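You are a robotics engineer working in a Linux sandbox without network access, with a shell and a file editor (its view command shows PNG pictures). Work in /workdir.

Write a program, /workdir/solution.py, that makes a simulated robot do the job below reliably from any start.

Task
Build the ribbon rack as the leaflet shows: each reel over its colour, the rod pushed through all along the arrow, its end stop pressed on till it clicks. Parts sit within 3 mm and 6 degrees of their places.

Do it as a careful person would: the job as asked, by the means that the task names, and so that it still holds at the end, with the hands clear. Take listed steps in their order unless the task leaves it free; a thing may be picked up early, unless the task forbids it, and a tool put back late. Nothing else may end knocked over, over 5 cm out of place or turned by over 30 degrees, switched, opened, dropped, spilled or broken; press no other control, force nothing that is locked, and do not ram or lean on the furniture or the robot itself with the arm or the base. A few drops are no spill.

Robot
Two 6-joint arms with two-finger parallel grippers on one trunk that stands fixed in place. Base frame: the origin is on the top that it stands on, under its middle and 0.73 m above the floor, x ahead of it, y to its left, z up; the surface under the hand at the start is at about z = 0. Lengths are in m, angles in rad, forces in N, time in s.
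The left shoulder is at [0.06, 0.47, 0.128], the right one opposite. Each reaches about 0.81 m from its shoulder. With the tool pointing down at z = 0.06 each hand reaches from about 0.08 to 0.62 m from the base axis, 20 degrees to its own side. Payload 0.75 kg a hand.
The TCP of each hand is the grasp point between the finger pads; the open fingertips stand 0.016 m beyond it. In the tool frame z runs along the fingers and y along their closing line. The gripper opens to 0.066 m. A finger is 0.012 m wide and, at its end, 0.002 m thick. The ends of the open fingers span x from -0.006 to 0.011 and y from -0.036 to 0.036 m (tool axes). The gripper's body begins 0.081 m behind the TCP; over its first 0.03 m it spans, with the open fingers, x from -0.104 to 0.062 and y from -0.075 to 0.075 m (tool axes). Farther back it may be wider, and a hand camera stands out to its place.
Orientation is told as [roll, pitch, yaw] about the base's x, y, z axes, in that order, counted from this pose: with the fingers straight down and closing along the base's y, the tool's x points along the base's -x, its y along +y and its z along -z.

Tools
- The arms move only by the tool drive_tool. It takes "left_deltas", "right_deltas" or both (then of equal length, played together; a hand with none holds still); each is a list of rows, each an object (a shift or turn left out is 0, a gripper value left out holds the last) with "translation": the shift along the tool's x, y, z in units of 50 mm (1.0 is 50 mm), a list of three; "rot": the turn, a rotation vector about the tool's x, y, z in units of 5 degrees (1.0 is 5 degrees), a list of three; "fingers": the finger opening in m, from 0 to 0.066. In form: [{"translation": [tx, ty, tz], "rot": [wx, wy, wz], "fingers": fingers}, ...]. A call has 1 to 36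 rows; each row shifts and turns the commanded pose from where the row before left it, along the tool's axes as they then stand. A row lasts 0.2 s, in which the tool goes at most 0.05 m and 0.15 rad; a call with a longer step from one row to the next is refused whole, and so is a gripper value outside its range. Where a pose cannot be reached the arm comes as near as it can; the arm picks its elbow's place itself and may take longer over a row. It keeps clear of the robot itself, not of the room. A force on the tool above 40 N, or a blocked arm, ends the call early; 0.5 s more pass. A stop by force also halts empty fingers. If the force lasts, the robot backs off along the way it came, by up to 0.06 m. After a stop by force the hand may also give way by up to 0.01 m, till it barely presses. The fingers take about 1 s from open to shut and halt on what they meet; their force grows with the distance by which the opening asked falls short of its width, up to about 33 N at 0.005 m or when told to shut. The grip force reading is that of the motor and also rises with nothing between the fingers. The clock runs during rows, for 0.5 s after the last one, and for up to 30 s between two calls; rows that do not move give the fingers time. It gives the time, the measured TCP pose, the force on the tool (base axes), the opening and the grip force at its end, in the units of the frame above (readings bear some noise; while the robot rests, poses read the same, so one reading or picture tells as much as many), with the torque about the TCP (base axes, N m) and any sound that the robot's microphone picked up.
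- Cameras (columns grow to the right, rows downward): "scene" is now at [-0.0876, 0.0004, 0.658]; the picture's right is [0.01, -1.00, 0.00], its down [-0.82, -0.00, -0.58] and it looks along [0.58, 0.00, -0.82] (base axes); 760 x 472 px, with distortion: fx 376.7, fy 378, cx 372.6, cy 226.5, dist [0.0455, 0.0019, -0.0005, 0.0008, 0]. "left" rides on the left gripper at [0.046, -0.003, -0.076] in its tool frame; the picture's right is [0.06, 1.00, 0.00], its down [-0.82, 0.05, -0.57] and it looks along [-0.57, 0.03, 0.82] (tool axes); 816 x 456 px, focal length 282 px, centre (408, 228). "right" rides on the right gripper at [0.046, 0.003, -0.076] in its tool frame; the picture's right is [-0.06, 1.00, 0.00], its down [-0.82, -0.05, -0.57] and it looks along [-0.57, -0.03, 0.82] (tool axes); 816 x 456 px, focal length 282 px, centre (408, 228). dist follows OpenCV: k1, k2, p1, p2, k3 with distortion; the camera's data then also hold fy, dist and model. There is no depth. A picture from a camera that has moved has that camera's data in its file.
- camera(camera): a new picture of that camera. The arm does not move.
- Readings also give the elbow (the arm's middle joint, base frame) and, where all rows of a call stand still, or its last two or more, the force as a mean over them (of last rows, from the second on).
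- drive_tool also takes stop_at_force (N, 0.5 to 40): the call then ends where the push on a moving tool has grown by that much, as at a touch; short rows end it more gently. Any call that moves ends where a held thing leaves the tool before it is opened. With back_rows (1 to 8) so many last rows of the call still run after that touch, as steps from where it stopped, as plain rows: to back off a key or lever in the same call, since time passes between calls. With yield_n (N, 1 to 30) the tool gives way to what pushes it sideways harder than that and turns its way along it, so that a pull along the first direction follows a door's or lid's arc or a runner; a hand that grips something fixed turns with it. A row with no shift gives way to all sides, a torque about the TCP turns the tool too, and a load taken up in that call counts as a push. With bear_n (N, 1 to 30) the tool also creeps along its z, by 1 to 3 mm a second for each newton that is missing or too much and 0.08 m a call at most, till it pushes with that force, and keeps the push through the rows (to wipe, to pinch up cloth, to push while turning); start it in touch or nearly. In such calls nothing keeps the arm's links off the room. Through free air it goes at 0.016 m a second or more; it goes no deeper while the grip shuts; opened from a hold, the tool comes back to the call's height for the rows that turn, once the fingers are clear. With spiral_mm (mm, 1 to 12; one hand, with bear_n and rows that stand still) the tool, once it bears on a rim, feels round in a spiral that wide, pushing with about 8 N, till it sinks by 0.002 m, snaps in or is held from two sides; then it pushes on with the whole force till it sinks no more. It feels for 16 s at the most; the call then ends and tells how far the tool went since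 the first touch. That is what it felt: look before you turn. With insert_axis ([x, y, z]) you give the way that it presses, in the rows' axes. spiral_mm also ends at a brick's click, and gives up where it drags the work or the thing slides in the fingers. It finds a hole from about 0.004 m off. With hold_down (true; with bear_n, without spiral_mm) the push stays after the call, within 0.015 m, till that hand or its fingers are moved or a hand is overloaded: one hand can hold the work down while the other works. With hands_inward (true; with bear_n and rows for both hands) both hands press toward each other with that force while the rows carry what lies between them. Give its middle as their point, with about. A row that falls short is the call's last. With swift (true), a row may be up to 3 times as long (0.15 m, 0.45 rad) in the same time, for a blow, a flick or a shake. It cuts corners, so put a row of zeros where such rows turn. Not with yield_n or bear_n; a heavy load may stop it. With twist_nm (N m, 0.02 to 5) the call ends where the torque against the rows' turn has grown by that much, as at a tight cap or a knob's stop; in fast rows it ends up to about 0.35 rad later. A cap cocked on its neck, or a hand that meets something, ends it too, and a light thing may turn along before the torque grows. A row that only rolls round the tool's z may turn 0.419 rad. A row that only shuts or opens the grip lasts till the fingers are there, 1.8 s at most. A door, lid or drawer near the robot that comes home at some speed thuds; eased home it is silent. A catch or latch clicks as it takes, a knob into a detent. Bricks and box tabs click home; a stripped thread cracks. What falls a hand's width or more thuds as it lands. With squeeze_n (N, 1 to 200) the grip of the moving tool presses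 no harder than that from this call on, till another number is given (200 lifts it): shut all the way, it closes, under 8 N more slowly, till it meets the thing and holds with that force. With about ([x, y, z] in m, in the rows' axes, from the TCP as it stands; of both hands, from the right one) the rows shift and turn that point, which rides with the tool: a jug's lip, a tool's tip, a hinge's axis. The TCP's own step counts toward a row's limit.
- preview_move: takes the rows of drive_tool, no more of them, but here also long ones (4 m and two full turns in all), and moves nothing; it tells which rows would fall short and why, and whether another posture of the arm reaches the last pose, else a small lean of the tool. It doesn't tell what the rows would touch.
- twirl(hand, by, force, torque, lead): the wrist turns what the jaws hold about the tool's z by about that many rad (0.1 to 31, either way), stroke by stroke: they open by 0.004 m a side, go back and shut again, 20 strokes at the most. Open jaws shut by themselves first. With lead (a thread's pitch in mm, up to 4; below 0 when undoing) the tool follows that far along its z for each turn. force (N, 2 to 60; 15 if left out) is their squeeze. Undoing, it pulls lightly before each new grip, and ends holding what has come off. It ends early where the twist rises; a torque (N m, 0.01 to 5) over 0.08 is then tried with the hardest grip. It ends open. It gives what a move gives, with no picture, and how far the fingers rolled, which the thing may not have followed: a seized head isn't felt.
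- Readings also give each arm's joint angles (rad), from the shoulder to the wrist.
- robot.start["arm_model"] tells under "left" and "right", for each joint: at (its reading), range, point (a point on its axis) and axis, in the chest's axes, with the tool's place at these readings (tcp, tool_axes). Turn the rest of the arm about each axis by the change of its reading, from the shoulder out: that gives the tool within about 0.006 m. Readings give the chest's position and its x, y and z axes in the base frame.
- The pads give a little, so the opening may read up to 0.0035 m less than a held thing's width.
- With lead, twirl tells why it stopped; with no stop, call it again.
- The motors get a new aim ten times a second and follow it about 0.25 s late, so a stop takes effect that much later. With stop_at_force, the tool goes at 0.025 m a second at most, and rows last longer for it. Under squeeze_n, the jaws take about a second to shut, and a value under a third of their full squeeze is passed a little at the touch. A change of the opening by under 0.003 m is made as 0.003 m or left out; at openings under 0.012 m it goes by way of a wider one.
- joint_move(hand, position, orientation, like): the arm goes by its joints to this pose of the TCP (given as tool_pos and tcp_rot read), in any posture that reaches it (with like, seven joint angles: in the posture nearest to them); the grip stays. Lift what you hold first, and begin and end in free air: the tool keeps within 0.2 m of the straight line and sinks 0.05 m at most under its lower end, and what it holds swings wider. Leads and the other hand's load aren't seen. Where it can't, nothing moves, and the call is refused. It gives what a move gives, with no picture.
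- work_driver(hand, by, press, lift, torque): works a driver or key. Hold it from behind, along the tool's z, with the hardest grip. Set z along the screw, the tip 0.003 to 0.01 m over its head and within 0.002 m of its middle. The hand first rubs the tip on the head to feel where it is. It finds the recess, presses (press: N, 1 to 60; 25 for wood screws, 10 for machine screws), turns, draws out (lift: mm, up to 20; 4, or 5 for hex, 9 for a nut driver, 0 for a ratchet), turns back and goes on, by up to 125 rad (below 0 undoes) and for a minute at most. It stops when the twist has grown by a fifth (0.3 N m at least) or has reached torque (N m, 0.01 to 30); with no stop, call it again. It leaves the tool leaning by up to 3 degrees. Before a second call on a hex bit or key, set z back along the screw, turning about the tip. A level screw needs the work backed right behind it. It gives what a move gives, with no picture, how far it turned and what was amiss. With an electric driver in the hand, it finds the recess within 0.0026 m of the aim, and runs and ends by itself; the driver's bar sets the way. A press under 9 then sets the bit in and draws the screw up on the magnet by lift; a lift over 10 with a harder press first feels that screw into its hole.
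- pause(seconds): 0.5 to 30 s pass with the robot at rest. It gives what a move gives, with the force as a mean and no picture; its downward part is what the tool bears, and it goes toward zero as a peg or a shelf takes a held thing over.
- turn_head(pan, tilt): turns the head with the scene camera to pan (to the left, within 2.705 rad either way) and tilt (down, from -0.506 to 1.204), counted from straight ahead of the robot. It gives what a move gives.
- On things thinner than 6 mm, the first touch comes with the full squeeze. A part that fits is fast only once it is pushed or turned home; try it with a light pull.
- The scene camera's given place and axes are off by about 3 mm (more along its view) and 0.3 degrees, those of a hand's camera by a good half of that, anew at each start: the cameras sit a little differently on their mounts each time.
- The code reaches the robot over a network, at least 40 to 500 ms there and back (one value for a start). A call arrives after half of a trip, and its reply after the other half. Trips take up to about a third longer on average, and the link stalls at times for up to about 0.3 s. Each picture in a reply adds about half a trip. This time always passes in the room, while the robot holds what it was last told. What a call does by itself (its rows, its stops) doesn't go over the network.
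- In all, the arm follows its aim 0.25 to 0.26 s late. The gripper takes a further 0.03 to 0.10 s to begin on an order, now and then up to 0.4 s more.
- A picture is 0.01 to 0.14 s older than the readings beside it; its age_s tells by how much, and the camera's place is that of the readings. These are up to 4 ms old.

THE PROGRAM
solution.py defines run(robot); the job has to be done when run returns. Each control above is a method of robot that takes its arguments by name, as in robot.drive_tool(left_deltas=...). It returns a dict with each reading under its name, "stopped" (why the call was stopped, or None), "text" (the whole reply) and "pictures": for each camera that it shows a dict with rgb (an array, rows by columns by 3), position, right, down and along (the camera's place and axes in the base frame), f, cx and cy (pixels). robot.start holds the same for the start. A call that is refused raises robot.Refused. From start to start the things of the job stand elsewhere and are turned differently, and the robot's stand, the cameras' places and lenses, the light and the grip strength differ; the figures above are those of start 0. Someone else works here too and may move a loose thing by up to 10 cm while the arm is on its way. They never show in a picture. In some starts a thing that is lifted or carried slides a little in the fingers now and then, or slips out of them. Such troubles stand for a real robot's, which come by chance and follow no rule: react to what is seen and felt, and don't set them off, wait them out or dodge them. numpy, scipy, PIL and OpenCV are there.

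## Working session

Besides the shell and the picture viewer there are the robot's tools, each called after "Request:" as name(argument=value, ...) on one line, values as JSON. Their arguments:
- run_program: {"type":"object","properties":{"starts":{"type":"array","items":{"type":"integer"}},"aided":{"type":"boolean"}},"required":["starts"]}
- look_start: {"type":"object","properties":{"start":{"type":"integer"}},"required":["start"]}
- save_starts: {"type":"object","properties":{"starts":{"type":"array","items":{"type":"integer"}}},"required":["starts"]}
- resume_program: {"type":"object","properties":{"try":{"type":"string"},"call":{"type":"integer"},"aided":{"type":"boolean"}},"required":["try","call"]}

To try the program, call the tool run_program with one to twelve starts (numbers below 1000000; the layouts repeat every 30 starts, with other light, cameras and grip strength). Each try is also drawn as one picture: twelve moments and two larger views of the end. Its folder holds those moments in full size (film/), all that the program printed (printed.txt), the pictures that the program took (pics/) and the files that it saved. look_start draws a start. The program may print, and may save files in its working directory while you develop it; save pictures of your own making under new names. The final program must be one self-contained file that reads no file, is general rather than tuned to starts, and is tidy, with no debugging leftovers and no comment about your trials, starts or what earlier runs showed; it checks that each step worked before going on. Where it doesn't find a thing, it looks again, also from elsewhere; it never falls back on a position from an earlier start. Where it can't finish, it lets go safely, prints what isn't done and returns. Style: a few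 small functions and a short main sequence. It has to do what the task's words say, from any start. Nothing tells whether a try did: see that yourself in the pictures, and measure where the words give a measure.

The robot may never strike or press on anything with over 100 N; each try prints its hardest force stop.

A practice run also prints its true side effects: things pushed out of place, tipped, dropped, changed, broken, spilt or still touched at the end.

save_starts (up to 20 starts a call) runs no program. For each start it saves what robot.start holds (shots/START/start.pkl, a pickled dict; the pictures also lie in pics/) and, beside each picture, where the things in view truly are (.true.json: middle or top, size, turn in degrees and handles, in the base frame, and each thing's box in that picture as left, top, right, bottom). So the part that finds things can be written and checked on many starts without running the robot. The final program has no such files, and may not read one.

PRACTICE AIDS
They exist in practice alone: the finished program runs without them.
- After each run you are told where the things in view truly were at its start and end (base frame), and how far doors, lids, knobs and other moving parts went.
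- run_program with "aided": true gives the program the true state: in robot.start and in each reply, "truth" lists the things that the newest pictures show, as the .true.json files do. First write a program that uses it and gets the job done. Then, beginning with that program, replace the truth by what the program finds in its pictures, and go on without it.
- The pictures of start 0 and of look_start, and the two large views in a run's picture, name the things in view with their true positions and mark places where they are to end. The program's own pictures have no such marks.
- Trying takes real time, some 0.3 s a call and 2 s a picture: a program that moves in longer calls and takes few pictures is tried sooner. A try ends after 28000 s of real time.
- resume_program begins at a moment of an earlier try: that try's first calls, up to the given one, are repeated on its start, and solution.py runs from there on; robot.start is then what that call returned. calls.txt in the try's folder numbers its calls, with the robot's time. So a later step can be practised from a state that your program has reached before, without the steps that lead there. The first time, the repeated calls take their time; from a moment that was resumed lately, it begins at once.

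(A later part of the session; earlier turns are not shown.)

```bash
cd /workdir; cat src/60_handling* src/70_steps*
```

```text
# ---------------------------------------------------------------- picking and placing

FLIPS = np.eye(4), turn(z=180)
BETWEEN_PADS = 1, 0, 1, 0, 1, 0
SNUG, LOOSE = (1, 1, 0.3, 1, 1, 1), (4, 4, 0.5, 0.5, 0.5, 4)


def lean(pitch):
    """A tool that closes along y and points down and, by the pitch, along x; its camera is on the side of -x."""
    return turn(y=-pitch) @ DOWN


Way = namedtuple('Way', 'cost grip width taken_as put_as tilt', defaults=[(0, 0)])


def worth(hand, way):
    """The least room that a way of moving a part leaves the arm, less the way's own cost."""
    poses = [way.taken_as, way.put_as] + [way.put_as @ turn(*way.tilt)] * any(way.tilt)
    return min(hand.margin(shift(z=z) @ pose @ way.grip) for pose in poses for z in (0, 0.095)) - way.cost


def crowding(hand, part, way):
    """A cost for fingers that come within 3 mm of the table or of other things, and for the hand within 12 mm."""
    fingers = np.vstack([(FINGER_POINTS + (0, way.width / 2 + 5, 0)) * (1, side, 1) for side in (-1, 1)]) * MM
    gaps = [3 * MM]
    for tool in (way.taken_as @ way.grip, way.put_as @ way.grip):
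        near = [b for b in hand.world if b is not part and norm(b.pose[:3, 3] - tool[:3, 3]) < b.shape.radius + 0.13]
        for points, spare in ((apply(tool, fingers), 0), (apply(tool, HAND_BULK), 9 * MM)):
            gaps += [gap - spare for gap in (points[:, 2].min(), *(b.distance(points) for b in near))]
    return 3 * (3 - min(gaps) / MM)


def best_way(hand, part, ways):
    for way in sorted(ways, key=lambda way: crowding(hand, part, way) - worth(hand, way))[:20]:
        hand.grip(way.width + 16)
        if all(hand.reaches(hand.as_read(pose @ way.grip)) for pose in (way.taken_as, way.put_as)):
            note(' WAY', hand.side, worth(hand, way), way.cost, crowding(hand, part, way), way.width, hand.inverse(way.taken_as @ way.grip).round().tolist(), hand.inverse(way.put_as @ way.grip).round().tolist())  # dev
            return way
        note(' refused', worth(hand, way))  # dev
    raise Trouble(f'the {hand.side} arm finds no way to reach the {part.name} and its place')


def backed(tool, distance):
    """This tool pose, drawn back (mm) as steeply as it can go without moving along its closing line."""
    way = np.array([0, 0, 1]) - tool[2, 1] * tool[:3, 1]
    return step(*way * distance / norm(way)) @ tool


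def grasp(hand, part, way, clear, slack=None, gap=10):
    """Comes down on a part from so far (mm) above its grip and shuts the fingers on it."""
    part.pose, grip, width = way.taken_as, way.grip, way.width
    hand.grip(width + 24)
    hand.fly(step(z=25 + 30 * abs((part.pose @ grip)[2, 1])) @ backed(part.pose @ grip, clear))
    hand.sight(part.on, FIRST_LOOK)
    hand.move(backed(part.pose @ grip, clear + 5))
    view = hand.sight(part.on)
    if not hand.measure(view, part, slack or (LOOSE if part.loose else SNUG)):
        shot(hand, view, 'missing')  # dev
        part.missing = True
        raise Lost(f'the {part.name} is not where it was')
    shot(hand, view, 'pick')  # dev
    goal = part.pose @ grip
    hand.grip(width + gap)
    hand.settle(backed(goal, clear), goal, (2, 1.5, 3, 1, 1, 1), tries=range(4))
    hand.sink(goal, pace=0.005)
    note('  at part', between(part.pose, hand.pose @ inv(grip)))  # dev
    hand.grip(0)
    if not -4 < hand.opening / MM - width < 0.8:
        note('  opening', hand.opening * 1000)  # dev
        raise Lost(f'the {part.name} was not gripped')
    hand.load, hand.way, part.on, part.loose, part.missing = part, way, None, False, False
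    hand.hold = from_twist(between(hand.pose, goal) * BETWEEN_PADS) @ inv(grip)
    note('  hold', hand.opening * 1000, between(inv(grip), hand.hold))  # dev


def pick(hand, part, ways, clear, **options):
    """Takes a part in the best of these ways, unless the hand has it already, and returns that way."""
    if hand.load is not part:
        grasp(hand, part, best_way(hand, part, ways), clear, **options)
        hand.feel(step(z=15) @ hand.pose, pace=0.004)
        hand.move(hand.raised(hand.pose))
    return hand.way


def let_go(hand, support, opening):
    part, hand.load = hand.load, None
    hand.grip(opening)
    part.on = support
    hand.feel(backed(hand.pose, 12), pace=0.003)
    hand.move(backed(hand.pose, 30))


def withdraw(hand):
    """Takes a hand up and away, with its load if it still has one."""
    if not hand.holds():
        if hand.load:
            hand.load.missing, hand.load = True, None
        hand.grip(hand.opening / MM + 10)
    hand.feel(backed(hand.pose, 12), pace=0.003)
    hand.park()


def tilted(seat, corner, offset, tilt):
    """A pose off the seat by a shift (mm), and turned about a corner of the part."""
    return seat @ step(*np.add(corner, offset)) @ turn(*tilt) @ inv(step(*corner))


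def insert(hand, base, start, path, within, slip, short, corner=(0, 0, 0), tries=3):
    """Leads the load from a start along poses, each with a push in its own axes, into its seat.

    Tells whether it got to less than so much (mm) short of the last pose.
    """
    part, end = hand.load, path[-1][0]
    hand.fly(hand.carrying(step(z=25) @ start))
    hand.measure(hand.sight(base, FIRST_LOOK), part, slip)
    for attempt in range(tries):
        hand.move(hand.carrying(step(z=4) @ start), pace=0.008)
        view = hand.sight(base)
        hand.measure(view, part, np.multiply(slip, 1 + attempt))
        shot(hand, view, 'above')  # dev
        hand.settle(hand.carrying(start), hand.carrying(path[0][0]), within, hand.hold @ step(*corner))
        for pose, push in path:
            hand.feel(hand.carrying(pose), pace=0.001, force=end[:3, :3] @ push, about=hand.hold @ step(*corner))
            note('   way', between(pose, part.pose), end[:3, :3].T @ hand.force)  # dev
        view = hand.sight(base)
        hand.measure(view, part, slip)
        shot(hand, view, 'in')  # dev
        note(' INSERT', part.name, attempt, between(end, part.pose), hand.force)  # dev
        if part.pose[2, 3] < end[2, 3] + short * MM:
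            return True
        hand.feel(step(z=15) @ hand.pose, pace=0.004)
    return False


def corner_first(way, corner, stages):
    """A start and a path from stages, each a corner's shift (mm), the shares of the way's tilts, and a push (N).

    They count along x and y towards the walls that this corner meets.
    """
    toward = np.r_[np.sign(corner[:2]), 1]
    path = [(tilted(way.put_as, corner, toward * offset, np.multiply(way.tilt, shares)), toward * push)
            for offset, shares, push in stages]
    return path[0][0], path[1:]


def check_seated(hand, part, seat, slack):
    part.pose, part.loose = seat, True
    view = hand.sight(part.on)
    seen, miss = hand.measure(view, part, slack), between(seat, part.pose)
    note(' SEATED', part.name, seen, miss)  # dev
    shot(hand, view, 'seated')  # dev
    if not seen or norm(miss[:3]) > 3 * MM or norm(miss[3:]) > 5:
        raise Trouble(f'the {part.name} does not sit right')
    part.pose, part.loose = seat, False


def sits(part, seat):
    return part.on is not None and not part.loose and norm(part.pose[:3, 3] - seat[:3, 3]) < MM


def make_way(worker):
    if worker.mate.pose[1, 3] * worker.mate.sign < 0.3:
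        worker.mate.park()


def deliver(hands, part, base, seat, free_seats, ways, move):
    """Brings a part to its seat with one hand or, where none reaches both, by way of a free seat."""
    def value(plan):
        return min(max(worth(hand, way) for way in ways(a, b)) for hand, a, b in plan) - 7 * len(plan)
    for hand in hands:
        if hand.load is part:
            move(hand, part, base, seat)
    if sits(part, seat):
        return
    plans = [[(hand, part.pose, seat)] for hand in hands]
    first, second = sorted(hands, key=lambda hand: norm(hand.shoulder - part.pose[:3, 3]))
    plan = max(plans + [[(first, part.pose, via), (second, via, seat)] for via in free_seats], key=value)
    note('PLAN', part.name, [(hand.side, round(max(worth(hand, way) for way in ways(a, b))), round((inv(base.pose) @ b)[0, 3] * 1000)) for hand, a, b in plan])  # dev
    for hand, _, goal in plan:
        make_way(hand)
        move(hand, part, base, goal)


# ---------------------------------------------------------------- dividers and reels

DIVIDER_STAGES = (((-1.5, -3, 21), (1, 1), (0, 0, 0)),
                  ((-1.5, -3, 10.5), (1, 1), (0, 0, -2)),
                  ((0.5, -3, 10), (1, 1), (3, 0, -1.5)),
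                  ((0.3, 0.3, 9), (1, 0.5), (1, 1.5, -1.5)),
                  ((0.2, 0.3, 8), (0, 0), (0.5, 1.5, -1.5)),
                  ((0, 0, 1.5), (0, 0), (0, 0, -1)))


def slot(base, x):
    return base.pose @ step(x, ROW, DECK - 12)


def cradle(base, x):
    return base.pose @ step(x, ROW, DECK + 29.3)


def divider_ways(pose, seat):
    grips = [(abs(pitch - 20) / 10, step(z=36) @ turn(z=90) @ lean(pitch), 12) for pitch in range(-30, 41, 10)]
    grips += [(9, step(z=36) @ lean(pitch), 46) for pitch in (-25, -10, 10, 25)]
    return [Way(*grip, pose @ a, seat @ b, (-7, 6)) for grip in grips for a in FLIPS for b in FLIPS]


def reel_ways(pose, seat):
    in_tray = pose[2, 3] < (DECK + 20) * MM
    return [Way(abs(pitch - 18) / 10 + abs(roll) / 30, step(0, -3, 20.5) @ turn(z=90) @ lean(pitch) @ step(-8, 0, -16), 24,
                pose @ a @ turn(x=roll), seat @ b)
            for pitch in range(2, 43, 8) for roll in ((-30, -15, 0) if in_tray else (0,)) for a in FLIPS for b in FLIPS]


def stand_on_deck(hand, base, part):
    """Sets a divider down in front of the slots, so that it can be taken anew."""
    x, _, _ = (inv(base.pose) @ hand.way.put_as)[:3, 3] / MM
    spots = [shift(*apply(base.pose, np.array([at, -33, DECK]) * MM) - hand.way.put_as[:3, 3]) @ hand.way.put_as
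             for at in sorted(CRADLES.values(), key=lambda at: abs(at - x))]
    spot = max(spots, key=lambda spot: min(hand.margin(hand.carrying(spot)), 8))
    hand.fly(hand.carrying(step(z=20) @ spot))
    hand.sink(hand.carrying(spot))
    let_go(hand, base, hand.way.width + 12)
    part.pose, part.loose = spot, True


def move_divider(hand, part, base, seat):
    way = pick(hand, part, divider_ways(part.pose, seat), 45, gap=12)
    start, path = corner_first(way, (6, 23, 0), DIVIDER_STAGES)
    if not insert(hand, base, start, path, (0.8, 1.5, 2.5, 1, 1, 0.8), (1, 0.5, 0.2, 1, 0.5, 0.5), 4.5, (6, 23, 0), tries=2):
        stand_on_deck(hand, base, part)
        raise Trouble('the divider does not go in')
    let_go(hand, base, way.width + 12)
    check_seated(hand, part, way.put_as, (1, 0.3, 2, 1, 1, 1))


def move_reel(hand, part, base, seat):
    way = pick(hand, part, reel_ways(part.pose, seat), 15)
    start, path = way.put_as @ step(z=52), [(way.put_as @ step(z=3.5), (0, 0, 0))]
    if not insert(hand, base, start, path, (0.7, 2, 3, 9, 1, 1), (1, 0.5, 0.5, 0.01, 0.5, 0.5), 13):
        raise Trouble(f'the {part.name} does not go in')
    let_go(hand, base, 32)
    check_seated(hand, part, way.put_as, (1, 0.3, 2, 0.01, 1, 1))


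def from_the_right(base, places):
    return sorted(places, key=lambda x: slot(base, x)[1, 3])


def set_divider(hands, kit, part, x, free):
    deliver(hands, part, kit.base, slot(kit.base, x), [slot(kit.base, at) for at in free], divider_ways, move_divider)


def set_reel(hands, kit, part, x, free):
    deliver(hands, part, kit.base, cradle(kit.base, x), [cradle(kit.base, at) for at in free], reel_ways, move_reel)
```

```bash
cd /workdir; cat src/75_rod* src/78_bar* src/90_main*
```

```text
# ---------------------------------------------------------------- rod and end stop

HEAD, GRIP, THREAD, HALFWAY = -116, -50, 229, 150
ROUND, SHAFT = 21.6, 9.8
ROLLS = 0, -15, 15, -30, 30, -42, 42


def by_ends(hands, base):
    """The hand on the side of the arrow, and the other."""
    return sorted(hands, key=lambda hand: -hand.sign * base.pose[1, 0])


def rod_seat(base):
    return base.pose @ step(2.8, ROW, AXLE - 0.8) @ turn(z=180)


def threaded(base, depth, tip=0, head=6):
    """The rod with its tip so deep behind the first divider's face, and its two ends so much too high (mm)."""
    return tilted(rod_seat(base), (125.5, 0, 0), (depth - THREAD, 0, tip), (0, np.degrees((head - tip) / 240)))


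def tips_below(pitch, depth):
    """A leaning grip whose lowest fingertip corner reaches so far (mm) below the part's axis."""
    angle = np.radians(pitch)
    return lean(pitch) @ step(-2, 0, (depth - 6 * abs(np.sin(angle))) / np.cos(angle) - 15.7)


def round_ways(pose, seat, grip, pitches, depths, rolls=ROLLS, seat_rolls=(0,), width=ROUND):
    """Grips across a round part that lies along x; the hand may lean aside by any of the rolls to take it and to put it."""
    return [Way(abs(pitch - pitches[0]) / 8 + (abs(a) + abs(b)) / 10 + (depths[0] - depth) / 2,
                turn(x=b) @ grip @ tips_below(pitch, depth), width, pose @ turn(x=a - b), seat)
            for pitch in pitches for depth in depths for a in rolls for b in seat_rolls]


def threading_ways(hand, base, *choices):
    """Grips on the rod's shaft, dearer where they leave the hand little room at either end of its stroke."""
    ways = round_ways(hand.world.rod.pose, threaded(base, 0), step(GRIP), *choices, (0, -15, 15), SHAFT)
    rooms = [min(hand.margin(threaded(base, depth) @ way.grip) for depth in (-60, HALFWAY)) for way in ways]
    return [way._replace(cost=way.cost + max(10 - room, 0)) for way, room in zip(ways, rooms)]


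def lookouts(hand, base):
    """Poses from which a hand sees the arrow's end of the rack: from right above the axle, and from the robot's side."""
    side = -np.sign(base.pose[0, 1])
    above = [base.pose @ step(x, ROW, z) @ lean(pitch) for x in (20, -20, -60, -100, -140) for z, pitch in ((150, 20), (150, 35), (135, 45))]
    beside = [base.pose @ step(x, ROW + 100 * side, 100) @ turn(z=-side * yaw) @ lean(pitch)
              for x, yaw in ((60, 36), (20, 30), (-20, 26), (-60, 22)) for pitch in (45, 35)]
    return [max(poses, key=lambda pose: min(hand.margin(hand.raised(pose)), hand.margin(pose), 10)) for poses in (above, beside)]


def aim_rod(hand, base, slack):
    """The other hand looks where the rod is: sideways and lengthways from above, then its height from the side."""
    mate, rod, fixed = hand.mate, hand.load, 0.01
    mate.grip(66)
    slacks = (7, slack, fixed, fixed, fixed, slack / 4), (fixed, fixed, slack, fixed, slack / 4, fixed)
    for lookout, free in zip(lookouts(mate, base), slacks):
        mate.fly(lookout)
        hand.take(mate.reply)
        view = mate.sight(base, FIRST_LOOK)
        seen = mate.measure(view, rod, free)
        shot(mate, view, 'rod', [rod])  # dev
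        if not seen:
            raise Lost(f'the rod is not seen in the {hand.side} hand')
        hand.pose = hand.carrying(rod.pose)


def rod_depth(base, rod):
    return THREAD + between(rod_seat(base), rod.pose)[0] / MM


def push_rod(hand, base, depth, low):
    """Pushes the rod on, its tip aimed so low (mm). It ran freely if it kept up and the other hand saw the rack stay."""
    hand.feel(hand.carrying(threaded(base, depth, -low, 6 - depth / 57)), pace=0.003)
    before = base.pose
    hand.mate.measure(hand.mate.picture(), base, (7, 2, 0.01, 0.01, 0.01, 1))
    note(' PUSH', float(depth), between(before, base.pose), between(rod_seat(base), hand.load.pose), hand.force)  # dev
    return between(before, base.pose)[0] > -1.7 * MM and rod_depth(base, hand.load) > depth - 15


def enter_rod(hand, base):
    for attempt in range(4):
        for slack in (12, 3):
            hand.move(hand.carrying(threaded(base, -45, slack - 3, slack + 3)), pace=0.008)
            aim_rod(hand, base, slack)
        start, onward = (hand.carrying(threaded(base, depth)) for depth in (-9, 0))
        hand.settle(start, onward, (3, 1, 1, 9, 0.6, 0.6), hand.hold @ step(125.5))
        if all(push_rod(hand, base, depth, low) for depth, low in ((4, 0), (12, 1), (20, 3))):
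            return
    raise Trouble('the rod does not find the first hole')


def drive_rod(hand, base, end):
    """Pushes the rod on till it is so deep, or home. Where it catches, it is drawn back and led in lower."""
    rod = hand.load
    for low in range(5, 10):
        depth, free = rod_depth(base, rod), True
        while free and depth < end:
            depth = min(depth + (18 if depth < THREAD - 25 else 5), end)
            free = push_rod(hand, base, depth, low)
        if free or rod_depth(base, rod) > THREAD - 8:
            hand.feel(hand.carrying(threaded(base, rod_depth(base, rod), 0, 0)))
            return
        push_rod(hand, base, rod_depth(base, rod) - 15, low)
    raise Trouble('the rod does not go through')


def pass_rod(giver, base, rod):
    """Fetches the rod and holds it out over the rack, where the other hand takes it."""
    taker, side = giver.mate, -np.sign(base.pose[0, 1])
    shown = base.pose @ step(30, 60 * side, 135) @ turn(z=180)
    ways = round_ways(rod.pose, shown, step(38) @ turn(z=180), (45,), (10, 7, 4), width=SHAFT)
    make_way(giver)
    pick(giver, rod, ways, 25)
    giver.fly(giver.carrying(shown))
    giver.sight(base, FIRST_LOOK)
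    giver.move(giver.carrying(shown), pace=0.008)
    rod.on, rod.loose = base, True
    ways = threading_ways(taker, base, (33, 28, 40), (12,), (0, -15, 15))
    try:
        grasp(taker, rod, best_way(taker, rod, ways), 25, slack=(1, 5, 5, 0.01, 3, 2), gap=18)
    finally:
        rod.on = None
    giver.load = None
    giver.grip(30)
    giver.move(backed(giver.pose, 20), shift(*-0.06 * giver.pose[:3, 2]) @ backed(giver.pose, 20), pace=0.008)
    giver.park()


def thread_rod(hands, kit):
    """Holds the rod by its shaft, where it cannot sag in the fingers, and leads it in till the dividers bear it."""
    (hand, mate), base, rod = by_ends(hands, kit.base), kit.base, kit.rod
    if hand.load is not rod and (mate.load is rod or rod.pose[1, 3] * hand.sign < -0.05):
        pass_rod(mate, base, rod)
    make_way(hand)
    pick(hand, rod, threading_ways(hand, base, (28, 18, 38), (12, 8, 4), ROLLS), 25)
    hand.fly(hand.carrying(threaded(base, -60, 30, 30)))
    try:
        enter_rod(hand, base)
        drive_rod(hand, base, HALFWAY)
    except Trouble:
        if rod_depth(base, rod) > -10 and hand.holds():
            hand.feel(hand.carrying(threaded(base, -45)), pace=0.004)
        raise
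    depth = rod_depth(base, rod)
    let_go(hand, base, 24)
    rod.pose = threaded(base, depth, 0, 0)
    for part in (rod, *kit.reels):
        part.loose = True


def hold_head(hand, base, rod):
    ways = round_ways(rod.pose, rod_seat(base), step(HEAD - 1), (30, 20, 40), (10,), (0,))
    grasp(hand, rod, best_way(hand, rod, ways), 25, slack=(4, 0.5, 0.5, 0.01, 0.1, 0.2))
    rod.loose = True


def push_rod_home(hands, kit):
    (hand, mate), base, rod = by_ends(hands, kit.base), kit.base, kit.rod
    mate.fly(lookouts(mate, base)[1])
    mate.sight(base, FIRST_LOOK)
    hold_head(hand, base, rod)
    try:
        drive_rod(hand, base, THREAD + 22)
    finally:
        depth = min(rod_depth(base, rod), THREAD)
        let_go(hand, base, 34)
        rod.pose = threaded(base, depth, 0, 0)
    mate.park()


def lay_in_groove(hand, base, stop):
    """Lays the end stop where either hand can take it."""
    seats = [base.pose @ step(x, GROOVE, DECK + 10.7) @ turn(z=180) for x in (0, 30, -30, 60)]
    seat = max(seats, key=lambda seat: min(h.margin(seat @ lean(20 * -h.sign)) for h in (hand, hand.mate)))
    pick(hand, stop, round_ways(stop.pose, seat, step(), (10, 0, 20, -10, 30), (5.5,), (0,), (0, -15, 15)), 20)
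    if not insert(hand, base, step(z=12) @ seat, [(seat, (0, 0, -1))], (3, 1, 3, 9, 2, 2), (1, 0.2, 1, 0.01, 1, 0.5), 2):
        raise Trouble('the end stop does not come to lie in the groove')
    let_go(hand, base, 28)
    stop.pose, stop.loose = seat, True


def stop_seat(base):
    return rod_seat(base) @ step(120.5)


def press_together(hands, relaxed, force):
    """The first hand pushes with this force and the second against it. Tells whether something clicked."""
    rows = {}
    for hand, q, sign in zip(hands, relaxed, (1, -1)):
        aims = [hand.forward(a) for a in np.linspace(hand.inverse(hand.aim), q + hand.strain(sign * force), 5)[1:]]
        rows[hand.side + '_deltas'], hand.aim = hand.rows(aims) + [{}], aims[-1]
    reply = hands[0].robot.drive_tool(**rows)
    for hand in hands:
        hand.take(reply)
        hand.aim, hand.goal = hand.reading if reply['stopped'] else hand.aim, hand.reading
    note(' PRESS', norm(force), reply.get('heard'), reply['stopped'], hands[0].force, hands[1].force)  # dev
    return bool(reply.get('heard'))


def press_stop(hand, base, stop):
    """Leads the stop onto the tip and presses, harder and harder, against the hand at the head till it clicks."""
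    hands, seat, slip = (hand, hand.mate), stop_seat(base), (1, 0.2, 1, 0.01, 1, 0.5)
    hand.fly(hand.carrying(seat @ step(45, 0, 30)))
    hand.measure(hand.sight(base, FIRST_LOOK), stop, slip)
    for attempt in range(4):
        hand.move(hand.carrying(seat @ step(32, 0, 12)), pace=0.008)
        view = hand.sight(base)
        hand.measure(view, stop, slip)
        shot(hand, view, 'before')  # dev
        hand.settle(hand.carrying(seat @ step(22)), hand.carrying(seat), (3, 1, 1, 9, 1.5, 1.5), hand.hold)
        hand.feel(hand.carrying(seat @ step(6)))
        relaxed = [h.inverse(h.aim) for h in hands]
        for force in (6, 11, 16, 20, 24, 28, 33):
            clicked = press_together(hands, relaxed, -force * seat[:3, 0])
            note('   at', between(seat, stop.pose))  # dev
            if clicked or between(seat, stop.pose)[0] > 9 * MM:
                break
        press_together(hands, relaxed, np.zeros(3))
        if clicked:
            return
        hand.feel(hand.carrying(seat @ step(30)), pace=0.004)
    raise Trouble('the end stop does not click')


def set_stop(hands, kit):
    """One hand holds the rod's head while the other presses the end stop on; the first brings it over, if need be."""
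    (mate, hand), base, rod, stop = by_ends(hands, kit.base), kit.base, kit.rod, kit.stop
    if mate.load is stop or (stop.on is not base and hand.load is not stop and stop.pose[1, 3] * hand.sign < -0.05):
        lay_in_groove(mate, base, stop)
    make_way(hand)
    seat, depth = stop_seat(base), 8 if stop.on is base else 5.5
    pick(hand, stop, round_ways(stop.pose, seat, turn(z=180), (30, 20, 40), (depth,), (0, 15, -15)), 20)
    hand.fly(hand.carrying(seat @ step(70, 0, 60)))
    hold_head(mate, base, rod)
    mate.load, rod.on = None, base
    press_stop(hand, base, stop)
    let_go(hand, base, 34)
    stop.pose, stop.loose = seat, True
    withdraw(mate)


# ---------------------------------------------------------------- guide bar and scale

SCALE_STAGES = (((-4, -1.5, 21), (1, 1), (0, 0, 0)),
                ((-4, -1.5, 9.5), (1, 1), (0, 0, -1)),
                ((-4, 0.5, 9), (1, 1), (0, 1.5, -1)),
                ((0.7, 0, 6.5), (0.3, 1), (2.5, 0.3, -0.5)),
                ((0.7, 0, 5), (0, 0), (2, 0, 0)),
                ((0, 0, 0.5), (0, 0), (0, 0, 0)))


def bar_seat(base):
    return base.pose @ step(0, PEGS[0][1], DECK + 4)


def bar_ways(pose, seat):
    """Grips near the middle, where the bar cannot swing down between the pads."""
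    return [Way(abs(pitch - 25) / 8 + abs(x) / 4, step(x) @ tips_below(pitch, -2), 14, pose @ a, seat @ b)
            for x in (0, -20, 20, -45) for pitch in range(-5, 46, 10) for a in FLIPS for b in FLIPS]


def move_bar(hand, bar, base, seat):
    way = pick(hand, bar, bar_ways(bar.pose, seat), 20)
    start, *path = (way.put_as @ step(z=z) for z in (23, 9, 1))
    if not insert(hand, base, start, [(pose, (0, 0, -1)) for pose in path], (1.2, 0.7, 2, 2, 0.6, 0.25), (1, 0.3, 1, 0.3, 1.5, 0.5), 3):
        raise Trouble('the guide bar does not go onto the pegs')
    let_go(hand, base, 22)
    check_seated(hand, bar, way.put_as, (0.5, 0.5, 1, 0.3, 1.5, 0.3))


def scale_seat(base):
    return base.pose @ step(0, GROOVE, DECK - 12)


def scale_ways(pose, seat):
    """In its holder the scale shows its numbers to the robot; in the groove they have to face the rack's front."""
    back = seat[:3, 1] if norm(pose[:3, 3] - seat[:3, 3]) < 0.03 else (1, 0, 0)
    pose = max((pose @ flip for flip in FLIPS), key=lambda pose: pose[:3, 1] @ back)
    return [Way(abs(pitch - 15) / 12 + abs(x) / 9, step(x, 0, 30) @ tips_below(pitch, 15), 3, pose @ a, seat @ a, (14 * a[1, 1], -3))
            for x in (0, -25, 25, -50, 50, -85) for pitch in range(-25, 46, 10) for a in FLIPS]


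def move_scale(hand, scale, base, seat):
    way = pick(hand, scale, scale_ways(scale.pose, seat), 25, gap=14)
    corner = -101.6, -1.45 * np.sign(way.tilt[0]), 0
    start, path = corner_first(way, corner, SCALE_STAGES)
    if not insert(hand, base, start, path, (2, 0.8, 2, 1, 0.6, 0.3), (0.01, 0.3, 0.01, 0.5, 0.01, 0.5), 5, corner):
        raise Trouble('the scale does not go into the groove')
    let_go(hand, base, 12)
    check_seated(hand, scale, way.put_as, (2, 0.3, 4, 1, 2.5, 0.3))


def set_bar(hands, kit):
    deliver(hands, kit.bar, kit.base, bar_seat(kit.base), [], bar_ways, move_bar)


def set_scale(hands, kit):
    deliver(hands, kit.scale, kit.base, scale_seat(kit.base), [], scale_ways, move_scale)


# ---------------------------------------------------------------- the job

GLANCES = (0, 0), (0.3, 0.08), (-0.3, 0.08), (0, -0.15)
TRIES = 4


def survey(robot, kit, supports, near):
    """Finds these supports with the things on them, turning the head to look again where one is missed."""
    pan, tilt = robot.start['head pan, tilt']
    for glance, (aside, down) in enumerate(GLANCES):
        if glance:
            robot.turn_head(pan=pan + aside, tilt=tilt + down)
        view = Overview(robot.camera(camera='scene')['pictures']['scene'])
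        supports = [support for support in supports if not kit.locate(view, support, near)]
        overview(view, kit)  # dev
        if not supports:
            return
    raise Trouble(f'the {supports[0].name} is not found')


def go_home(hand):
    hand.take(hand.robot.joint_move(hand=hand.side, position=hand.home[:3, 3].tolist(), orientation=[0, 0, 0]))
    hand.aim = hand.goal = hand.home


def get_ready(robot, kit):
    hands = [Hand(robot, side, kit) for side in ('left', 'right')]
    hands[0].mate, hands[1].mate = hands[::-1]
    for hand in hands:
        go_home(hand)
        hand.calibrate()
    return hands


def recover(robot, hands, kit):
    """Takes the hands out of the way and looks anew where the things are."""
    for hand in sorted(hands, key=lambda hand: bool(hand.load)):
        withdraw(hand)
        if not hand.load:
            go_home(hand)
    free, before = [b for b in kit.parts if all(b is not hand.load for hand in hands)], kit.base.pose
    wanted = [kit.base, *(b.on for b in free if b.on), *(b for b in free if b.missing)]
    survey(robot, kit, list(dict.fromkeys(wanted)), 0.15)
    for hand in hands:
        if hand.load:
            hand.way = hand.way._replace(put_as=kit.base.pose @ inv(before) @ hand.way.put_as)


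def steps(kit):
    """The leaflet's steps, each as its name, its function and what that needs besides the hands and the kit."""
    slots, cradles = from_the_right(kit.base, SLOTS), from_the_right(kit.base, CRADLES.values())
    dividers, reels = sorted(kit.dividers, key=lambda b: b.pose[1, 3]), {CRADLES[b.name]: b for b in kit.reels}
    return [*((f'divider {i + 1}', set_divider, dividers[i], x, slots[i + 1:]) for i, x in enumerate(slots)),
            *((reels[x].name, set_reel, reels[x], x, cradles[i + 1:]) for i, x in enumerate(cradles)),
            ('threading the rod', thread_rod), ('pushing the rod home', push_rod_home), ('end stop', set_stop),
            ('guide bar', set_bar), ('scale', set_scale)]


def persist(robot, hands, kit, name, task, *needs):
    save(name, kit, hands)  # dev
    for tries_left in range(TRIES, 0, -1):
        try:
            return task(hands, kit, *needs)
        except (Trouble, robot.Refused) as trouble:
            print(f'{name}: {trouble}')
            note('TROUBLE', name, trouble)  # dev
            if tries_left == 1:
                raise
            save(f'{name} trouble{tries_left}', kit, hands)  # dev
            recover(robot, hands, kit)


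def put_down(hand):
    """Lays the load on the barest spot of the table within the hand's reach."""
    load, others = hand.load, [b for b in hand.world if b is not hand.load]
    points = apply(load.pose, np.linspace(0, load.shape.corners[::5], 5).reshape(-1, 3))
    moves = [shift(*np.r_[(x, y * hand.sign) - load.pose[:2, 3], -points[:, 2].min()]) for x in np.arange(0.1, 0.6, 0.05) for y in np.arange(0.1, 0.5, 0.05)]
    best = max(moves, key=lambda move: min(hand.margin(move @ hand.pose) * 2 * MM,
                                           *(b.distance(apply(move, points)) for b in others))) @ hand.pose
    hand.fly(step(z=25) @ best)
    hand.sink(best)
    let_go(hand, load, hand.way.width + 12)


def finish(robot, hands):
    for hand in hands:
        try:
            withdraw(hand)
            if hand.load:
                put_down(hand)
                hand.park()
        except (Trouble, robot.Refused) as trouble:
            print(f'The {hand.side} hand could not be taken clear: {trouble}')


def run(robot):
    robot = Counted(robot)  # dev
    kit, hands, todo = Kit(), [], [('the whole rack',)]
    try:
        hands = get_ready(robot, kit)
        survey(robot, kit, [b for b in kit if b.on is b], 1.0)
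        todo = steps(kit)
        while todo:
            persist(robot, hands, kit, *todo[0])
            del todo[0]
    except (Trouble, robot.Refused) as trouble:
        print(f"Not done: {', '.join(name for name, *_ in todo)} ({trouble}).")
    finish(robot, hands)
```

```bash
cd /workdir; cat src/30_vision* src/35_find* src/36_kit*
```

```text
# ---------------------------------------------------------------- fitting outlines to pictures

SHADE = 0.45


def tone(rgb):
    """Log brightness and log chroma: their steps do not depend on exposure or colour cast."""
    r, g, b = np.moveaxis(np.log(rgb + 10.0), -1, 0)
    return np.stack([(r + g + b) * 0.15, r - g, (r + g) * 0.4 - b * 0.8], -1)


class View:
    """A picture without lens distortion, and the pose of its camera."""

    def __init__(self, picture):
        rgb, self.f = picture['rgb'], picture['f']
        self.centre = np.array([picture['cx'], picture['cy']]) - 0.5
        if 'dist' in picture:
            lens, plain = (np.array([[self.f, 0, self.centre[0]], [0, fy, self.centre[1]], [0, 0, 1]])
                           for fy in (picture['fy'], self.f))
            rgb = cv2.undistort(rgb, lens, np.array(picture['dist']), None, plain)
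        self.rgb = cv2.GaussianBlur(np.float32(rgb), (0, 0), 0.7)
        self.size = np.array(rgb.shape[1::-1])
        self.pose = shift(*picture['position'])
        axes = np.c_[picture['right'], picture['down'], picture['along']]
        self.pose[:3, :3] = Rotation.from_matrix(axes).as_matrix()
        self.slopes = None

    def project(self, points):
        local = apply(inv(self.pose), points)
        return self.centre + self.f * local[..., :2] / np.maximum(local[..., 2:], 0.005), local[..., 2]

    def rays(self, pixels):
        return np.c_[(pixels - self.centre) / self.f, np.ones(len(pixels))] @ self.pose[:3, :3].T

    def on_level(self, pixels, height):
        rays, eye = self.rays(pixels), self.pose[:3, 3]
        return eye + rays * ((height - eye[2]) / np.minimum(rays[:, 2:], -1e-3))

    def sample(self, pixels):
        return cv2.remap(self.rgb, np.float32(pixels), None, cv2.INTER_LINEAR, borderMode=cv2.BORDER_REPLICATE)

    def cast(self, bodies, pixels):
        """Depth, body index, solid index, colour and how much darker it may look, as the models give them at these pixels."""
        rays, count = self.rays(pixels), len(pixels)
        depth, body, solid = np.full(count, np.inf), np.full(count, -1), np.zeros(count, int)
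        colour, shade = np.tile(np.array(TABLE, float), (count, 1)), np.zeros(count)
        for index, b in enumerate(bodies):
            d, s, face = b.shape.cast(apply(inv(b.pose), self.pose[:3, 3]), rays @ b.pose[:3, :3])
            hit = d < depth
            depth[hit], body[hit], solid[hit], colour[hit] = d[hit], index, s[hit], b.shape.colours[s[hit]]
            shade[hit] = SHADE * (1 - np.maximum(b.shape.normals[face[hit]] @ b.pose[2, :3], 0))
        return depth, body, solid, colour, shade


class Outline:
    """Points on the visible outlines of some bodies, with the step in tone that each should show."""

    def __init__(self, view, bodies, others, spacing):
        ends, owners = [], []
        for index, b in enumerate(bodies):
            e, s = b.shape.silhouette(apply(inv(b.pose), view.pose[:3, 3]))
            ends.append(apply(b.pose, e))
            owners.append(np.c_[np.full(len(s), index), s])
        ends, owners = np.vstack(ends), np.vstack(owners)
        pixels, depth = view.project(ends)
        depth = np.maximum(depth, 0.02)
        run = pixels[:, 1] - pixels[:, 0]
        length = np.minimum(norm(run, axis=1), 2000) + 1e-6
        total = np.cumsum(length)
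        along = np.arange(spacing / 2, total[-1], spacing)
        edge = np.searchsorted(total, along)
        part = 1 - (total[edge] - along) / length[edge]
        part = part * depth[edge, 0] / (part * depth[edge, 0] + (1 - part) * depth[edge, 1])
        points = ends[edge, 0] + part[:, None] * (ends[edge, 1] - ends[edge, 0])
        pixels, depth = view.project(points)
        keep = (depth > 0.02) & (pixels > 3).all(1) & (pixels < view.size - 4).all(1)
        points, pixels, depth, edge = points[keep], pixels[keep], depth[keep], edge[keep]
        run = view.project(points + 1e-3 * (ends[edge, 1] - ends[edge, 0]))[0] - pixels
        normals = np.c_[run[:, 1], -run[:, 0]] / (norm(run, axis=1, keepdims=True) + 1e-12)
        sides = [view.cast(bodies + others, pixels + side * normals) for side in (-1.0, 1.0)]
        own = [(body == owners[edge, 0]) & (solid == owners[edge, 1]) for _, body, solid, *_ in sides]
        behind = np.where(own[0], sides[1][0], sides[0][0]) > depth - 2 * MM
        steps = tone(sides[1][3]) - tone(sides[0][3])
        keep = (own[0] != own[1]) & behind & (norm(steps, axis=1) > 0.1)
        self.points, self.normals, self.steps = points[keep], normals[keep], steps[keep]
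        self.leeway = np.c_[-sides[1][4], sides[0][4]][keep]

    def likeness(self, seen):
        """Size of each step seen (points along the last axis but one), of the step wanted, and how alike they are."""
        wanted = np.broadcast_to(np.float32(self.steps), seen.shape).copy()
        wanted[..., 0] = np.clip(seen[..., 0], *(self.steps[:, :1] + self.leeway).T)
        size, least = (np.sqrt(np.einsum('...i,...i', a, a)) + 1e-6 for a in (seen, wanted))
        return size, np.maximum(least, 0.2), np.maximum(np.einsum('...i,...i', seen, wanted) / size / least, 0)

    def responses(self, view, reach):
        """How well each place along each point's normal looks like its edge."""
        offsets = np.arange(-reach - 2, reach + 3)
        across = view.project(self.points)[0][:, None] + offsets[:, None] * self.normals[:, None]
        tangents = (self.normals[:, ::-1] * (1.3, -1.3))[:, None]
        rgb = sum(view.sample(across + k * tangents) for k in (-1, 0, 1)) / 3
        tones = tone(rgb)
        size, wanted, likeness = self.likeness((tones[:, 4:] - tones[:, :-4]).swapaxes(0, 1))
        strength = (np.minimum(size / np.minimum(0.5 * wanted, 0.3), 1) * likeness ** 1.5).T
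        slope = norm(rgb[:, 3:-1] - rgb[:, 1:-3], axis=2)
        before, here, after = slope[:, :-2], slope[:, 1:-1], slope[:, 2:]
        peak = (here >= before) & (here > after)
        fraction = 0.5 * (before - after) / np.minimum(before - 2 * here + after, -1e-6)
        return offsets[3:-3] + np.clip(fraction, -0.5, 0.5), strength[:, 1:-1] * peak

    def matches(self, view, within=1.3):
        """For each point, from 0 to 1, how clearly its edge lies where the model has it."""
        if not len(self.points):
            return np.zeros(0)
        offsets, strength = self.responses(view, 4)
        return (strength * (abs(offsets) < within)).max(1)


def pixel_rates(view, points, pivot):
    """Motion of the points' pixels for each unit of a twist about the pivot."""
    rates = []
    for axis, unit in enumerate([1e-5] * 3 + [0.01] * 3):
        motion = pivot @ from_twist(np.eye(6)[axis] * unit) @ inv(pivot)
        rates.append((view.project(apply(motion, points))[0] - view.project(points)[0]) / unit)
    return np.stack(rates, -1)


def move_bodies(bodies, pivot, twist):
    motion = pivot @ from_twist(twist) @ inv(pivot)
    for b in bodies:
        b.pose = motion @ b.pose
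    return motion


def refine(view, bodies, others, pivot, slack, reaches, twist=None, spacing=4):
    """Moves the bodies as one onto their edges in the picture; returns the twist about the pivot."""
    twist = np.zeros(6) if twist is None else twist
    prior = 1 / np.square(slack)
    for reach in reaches:
        outline = Outline(view, bodies, others, spacing)
        if len(outline.points) < 8:
            break
        offsets, strength = outline.responses(view, int(2 * reach) + 2)
        rates = np.einsum('ni,nij->nj', outline.normals, pixel_rates(view, outline.points, pivot @ from_twist(twist)))
        step, rows = np.zeros(6), np.arange(len(rates))
        for width in np.geomspace(reach, max(reach / 3, 0.6), 5):
            miss = offsets - (rates @ step)[:, None]
            weight = strength ** 2 / (1 + (miss / width) ** 2) ** 2
            best = weight.argmax(1)
            weighted = rates.T * weight[rows, best] / (0.5 + width ** 2)
            step = np.linalg.solve(weighted @ rates + np.diag(prior), weighted @ offsets[rows, best] - prior * twist)
        move_bodies(bodies, pivot @ from_twist(twist), step)
        twist = to_twist(from_twist(twist) @ from_twist(step))
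    return twist


def coarse_scores(view, outline, pivot, twists):
    """How well the outline lies on the picture's edges after each of many twists."""
    if view.slopes is None:
        tones = np.float32(tone(cv2.GaussianBlur(view.rgb, (0, 0), 1.6)))
        view.slopes = [cv2.Sobel(tones, cv2.CV_32F, dx, 1 - dx, scale=0.55) for dx in (1, 0)]
    local = apply(inv(pivot), outline.points)
    turned = np.einsum('kij,nj->kni', Rotation.from_rotvec(twists[:, 3:], degrees=True).as_matrix(), local)
    pixels = np.float32(view.project(apply(pivot, turned + twists[:, None, :3]))[0])
    slope = sum(cv2.remap(s, pixels, None, cv2.INTER_LINEAR) * np.float32(n)[:, None]
                for s, n in zip(view.slopes, outline.normals.T))
    size, wanted, likeness = outline.likeness(slope)
    return (np.minimum(size * likeness / np.minimum(0.5 * wanted, 0.3), 1) * likeness ** 2).mean(1)


def agreement(view, bodies, others):
    """Share of the bodies' outline that the picture bears out, and the number of points that it rests on."""
    matches = Outline(view, bodies, others, 3).matches(view)
    return (matches.mean() if len(matches) > 7 else 0.0), len(matches)


def fit(view, bodies, others, pivot, slack, wide=True):
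    """Fits the bodies within about twice the slack (three shifts, three turns about the pivot)."""
    slack, poses, seeds = np.array(slack, float), [b.pose for b in bodies], [np.zeros(6)]
    if wide:
        seeds += likely_twists(view, bodies, others, pivot, slack)
    results = []
    for seed in seeds:
        move_bodies(bodies, pivot, seed)
        twist = refine(view, bodies, others, pivot, slack, (5, 3, 1.5), seed)
        share, count = agreement(view, bodies, others)
        results.append((share * (1 - 0.01 * np.sum(np.square(twist / slack))), share, count, twist))
        for b, pose in zip(bodies, poses):
            b.pose = pose
    _, share, count, twist = max(results, key=lambda result: result[0])
    move_bodies(bodies, pivot, twist)
    return share, count, twist


def likely_twists(view, bodies, others, pivot, slack, wanted=3):
    """Starting points for a fit, from a random search that narrows round its best finds."""
    outline, random = Outline(view, bodies, others, 4), np.random.default_rng(0)
    if len(outline.points) < 8:
        return []
    pick = random.permutation(len(outline.points))[:160]
    vars(outline).update({name: values[pick] for name, values in vars(outline).items()})
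    twists = random.normal(size=(3000, 6)) * slack
    for spread in (0.3, 0.15, 0.08, 0):
        scores = coarse_scores(view, outline, pivot, twists) - 0.002 * np.square(twists / slack).sum(1)
        best = twists[np.argsort(-scores)[:40]]
        twists = np.vstack([best, np.repeat(best, 25, 0) + random.normal(size=(1000, 6)) * slack * spread])
    rates, found = pixel_rates(view, outline.points, pivot), []
    for twist in best:
        if all(norm(rates @ (twist - other), axis=1).mean() > 5 for other in found):
            found.append(twist)
    return found[:wanted]


# ---------------------------------------------------------------- searching the table

FOUND = 0.66
TONE_SPREAD = np.float32([0.6, 0.13, 0.16])
TABLE_TOP = np.mgrid[0.04:0.72:0.006, -0.66:0.66:0.006, 0:1].reshape(3, -1).T
TABLE_TONE = tone(np.array(TABLE))


def unlike(tones, wanted):
    """From 0 to 1, how much tones differ from the wanted ones; strong colours may differ more."""
    square = np.square((tones - np.float32(wanted)) / TONE_SPREAD).sum(-1) / (1 + norm(wanted[..., 1:], axis=-1)) ** 2
    return square / (1 + square)


class Overview(View):
    """A picture of the whole table, its colour cast taken out by the table's own colour."""

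    def __init__(self, picture):
        super().__init__(picture)
        self.tones = np.float32(tone(self.rgb))
        self.tones += TABLE_TONE - np.median(self.tones_at(TABLE_TOP[norm(TABLE_TOP - (0.28, 0, 0), axis=1) < 0.25]), axis=0)
        bare = TABLE_TOP[unlike(self.tones_at(TABLE_TOP), TABLE_TONE) < 0.1, :2]
        self.table = TABLE_TOP[Delaunay(bare[ConvexHull(bare).vertices]).find_simplex(TABLE_TOP[:, :2]) >= 0]

    def tones_at(self, points):
        pixels = np.clip(self.project(points)[0] + 0.5, 0, self.size - 1).astype(int)
        return self.tones[pixels[..., 1], pixels[..., 0]]

    def probes(self, bodies, others, count):
        """Points on some bodies and close round them, and the tones that they may show; an unknown colour is any ribbon's."""
        corners = self.project(np.vstack([apply(b.pose, b.shape.corners) for b in bodies]))[0]
        (left, top), (right, bottom) = np.clip([corners.min(0) - 5, corners.max(0) + 5], 0, self.size).astype(int)
        grid = np.mgrid[left:right + 1, top:bottom + 1]
        pixels, size = grid.reshape(2, -1).T, grid.shape[1:]
        depth, body, _, colour, shade = self.cast(bodies + others, pixels)
        close = cv2.dilate(np.uint8((body >= 0) & (body < len(bodies))).reshape(size), np.ones((7, 7)))
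        pick = np.random.default_rng(0).permutation(np.flatnonzero(close))[:count]
        paints = RIBBONS.values() if np.isnan(colour).any() else [TABLE]
        drawn = [np.float32(np.where(np.isnan(colour), paint, colour) * (1 - 0.8 * shade[:, None])) for paint in paints]
        wanted = [tone(cv2.GaussianBlur(d.reshape(*size, 3), (0, 0), 1.1).reshape(-1, 3)[pick]) for d in drawn]
        points = self.pose[:3, 3] + self.rays(pixels) * np.nan_to_num(depth, posinf=0)[:, None]
        return np.where(body[:, None] < 0, self.on_level(pixels, 0), points)[pick], np.array(wanted)

    def misfit(self, points, wanted):
        tones = self.tones_at(points)
        return np.min([unlike(tones, w[:points.shape[-2]]) for w in wanted], axis=0).mean(-1)

    def resemblance(self, bodies, others):
        """From 0 to 1, how well the picture bears out the colours and the edges of these bodies."""
        return 0.75 * (1 - self.misfit(*self.probes(bodies, others, 2000))) + 0.25 * agreement(self, bodies, others)[0]

    def candidates(self, bodies, places):
        """The likeliest poses for the first body, with the rest fixed to it; yaws count from the line of sight."""
        home, ahead, found = bodies[0].pose, shift(0.32, self.pose[1, 3]), []
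        bearings = np.arctan2(places[:, 1] - self.pose[1, 3], places[:, 0] - self.pose[0, 3])
        frames = np.tile(np.eye(4), (len(places), 1, 1))
        frames[:, :3, :3], frames[:, :3, 3] = Rotation.from_rotvec(np.outer(bearings, (0, 0, 1))).as_matrix(), places
        for yaw in np.arange(0, 360, min(0.7 / bodies[0].shape.radius, 15)):
            level = turn(z=yaw) @ shift(*-home[:2, 3]) @ home
            points, wanted = self.probes([Body(b.name, b.shape, ahead @ level @ inv(home) @ b.pose) for b in bodies], [], 600)
            best = frames
            for count, kept in ((25, 400), (120, 40), (600, 3)):
                misfit = self.misfit((points[:count] - ahead[:3, 3]) @ best[:, :3, :3].swapaxes(1, 2) + best[:, None, :3, 3], wanted)
                best = best[np.argsort(misfit)[:kept]]
            found += zip(np.sort(misfit), best @ level)
        poses = []
        for _, pose in sorted(found, key=lambda entry: entry[0]):
            if len(poses) < 4 and all(norm(between(pose, other) / in_metres([15] * 6)) > 1 for other in poses):
                poses.append(pose)
        return poses

    def polish(self, bodies, others):
        """Slides and turns the bodies a little, first onto their colours and then onto their edges."""
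        points, wanted = self.probes(bodies, others, 1200)
        pivot, best, random = shift(*bodies[0].pose[:3, 3]), np.zeros(6), np.random.default_rng(0)
        for spread in (8, 5, 3, 1.5):
            twists = [best, *(best + in_metres(random.normal(0, spread, (100, 6)) * (1, 1, 0, 0, 0, 0.3)))]
            best = twists[self.misfit(np.array([apply(pivot @ from_twist(t) @ inv(pivot), points) for t in twists]), wanted).argmin()]
        move_bodies(bodies, pivot, best)
        fit(self, bodies, others, pivot, in_metres((2, 2, 0.01, 0.01, 0.01, 1.5)), wide=False)

    def find(self, bodies, others, near=1.0):
        """Slides and turns the bodies as one to where the picture shows them best. Returns the resemblance there."""
        first, results = bodies[0], []
        places = self.table[norm(self.table[:, :2] - first.pose[:2, 3], axis=1) < near]
        height = apply(first.pose, first.shape.corners)[:, 2].mean()
        places = places[unlike(self.tones_at(places + (0, 0, height)), TABLE_TONE) > 0.2]
        places = places[self.cast(others, self.project(places + (0, 0, height))[0])[1] < 0]
        for pose in self.candidates(bodies, places):
            move_bodies(bodies, np.eye(4), to_twist(pose @ inv(first.pose)))
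            self.polish(bodies, others)
            results.append((self.resemblance(bodies, others), first.pose))
        note('   find', first.name, len(places), *[float(r[0]) for r in results])  # dev
        score, pose = max(results, key=lambda result: result[0], default=(0, first.pose))
        move_bodies(bodies, np.eye(4), to_twist(pose @ inv(first.pose)))
        return score


class Kit(list):
    """All the things, each group laid out as it is packed, till a picture tells where it stands."""

    def __init__(self):
        def thing(name, shape, on=None, at=(0, 0, 0)):
            self.append(Body(name, shape, step(*at), on))
            return self[-1]
        super().__init__()
        self.base, self.bar = thing('base', BASE), thing('guide bar', BAR)
        tray = thing('divider tray', DIVIDER_TRAY)
        self.dividers = [thing('divider', DIVIDER, tray, (44 * (i - 2.5), 0, 6)) for i in range(6)]
        tray = thing('rod tray', ROD_TRAY)
        self.rod, self.stop = thing('rod', ROD, tray, (0, 0, 25)), thing('end stop', STOP, tray, (0, -51, 16))
        self.scale = thing('scale', SCALE, thing('scale holder', SCALE_TRAY), (0, 0, 4))
        tray = thing('reel tray', REEL_TRAY)
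        self.reels = [thing('reel', ANY_REEL, tray, (55 * (i - 2), 0, 34)) for i in range(5)]
        self.leaflet = thing('leaflet', LEAFLET, at=(2000, 0, 0))
        self.parts, self.sides = [*self.dividers, *self.reels, self.rod, self.stop, self.bar, self.scale], (-1.0, 1.0)

    def split(self, support):
        """A support with what rests on it, and all else."""
        return [b for b in self if b.on is support], [b for b in self if b.on is not support]

    def free_space(self, points):
        """How far these points keep from the leaflet and from the table's sides, where there may be walls."""
        return min(self.leaflet.distance(points), points[:, 1].min() - self.sides[0], self.sides[1] - points[:, 1].max())

    def locate(self, view, support, near=1.0):
        group, others = self.split(support)
        if support.missing:
            return self.search(view, support)
        if support is self.leaflet:
            self.sides = view.table[:, 1].min(), view.table[:, 1].max()
            support.pose = shift(self.base.pose[0, 3] + 0.13, self.base.pose[1, 3]) @ turn(z=-90)
            return fit(view, group, others, support.pose, in_metres((90, 35, 0.01, 0.01, 0.01, 8)))[0] > 0.2
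        if support is self.reels[0].on and self.reels[0].name == 'reel':
            view.find(group, others)
            self.tell_colours(view)
            near = 0.03
        return view.find(group, others, near) > FOUND

    def search(self, view, part):
        """Looks all over the table for a missing part, whichever side it lies on. Tells whether it has a place now."""
        others = [b for b in self if b is not part]
        best = max(FOUND, view.resemblance([part], others) + 0.1 if part.on else 0)
        for lying in (np.eye(4), turn(x=90), turn(y=90)):
            heights = apply(lying, part.shape.corners)[:, 2]
            guess = Body(part.name, part.shape, shift(z=-heights.min()) @ lying)
            score = view.find([guess], others) if np.ptp(heights) < 0.065 else 0
            if score > best:
                best, part.pose, part.on, part.loose = score, guess.pose, part, False
        part.missing = part.on is None
        return not part.missing

    def tell_colours(self, view):
        costs = [[-view.resemblance([Body(name, shape, reel.pose)], [b for b in self if b is not reel])
                  for name, shape in REELS.items()] for reel in self.reels]
        note(np.round(costs, 2))  # dev
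        for reel, index in zip(self.reels, linear_sum_assignment(costs)[1]):
            reel.name, reel.shape = list(REELS.items())[index]
```

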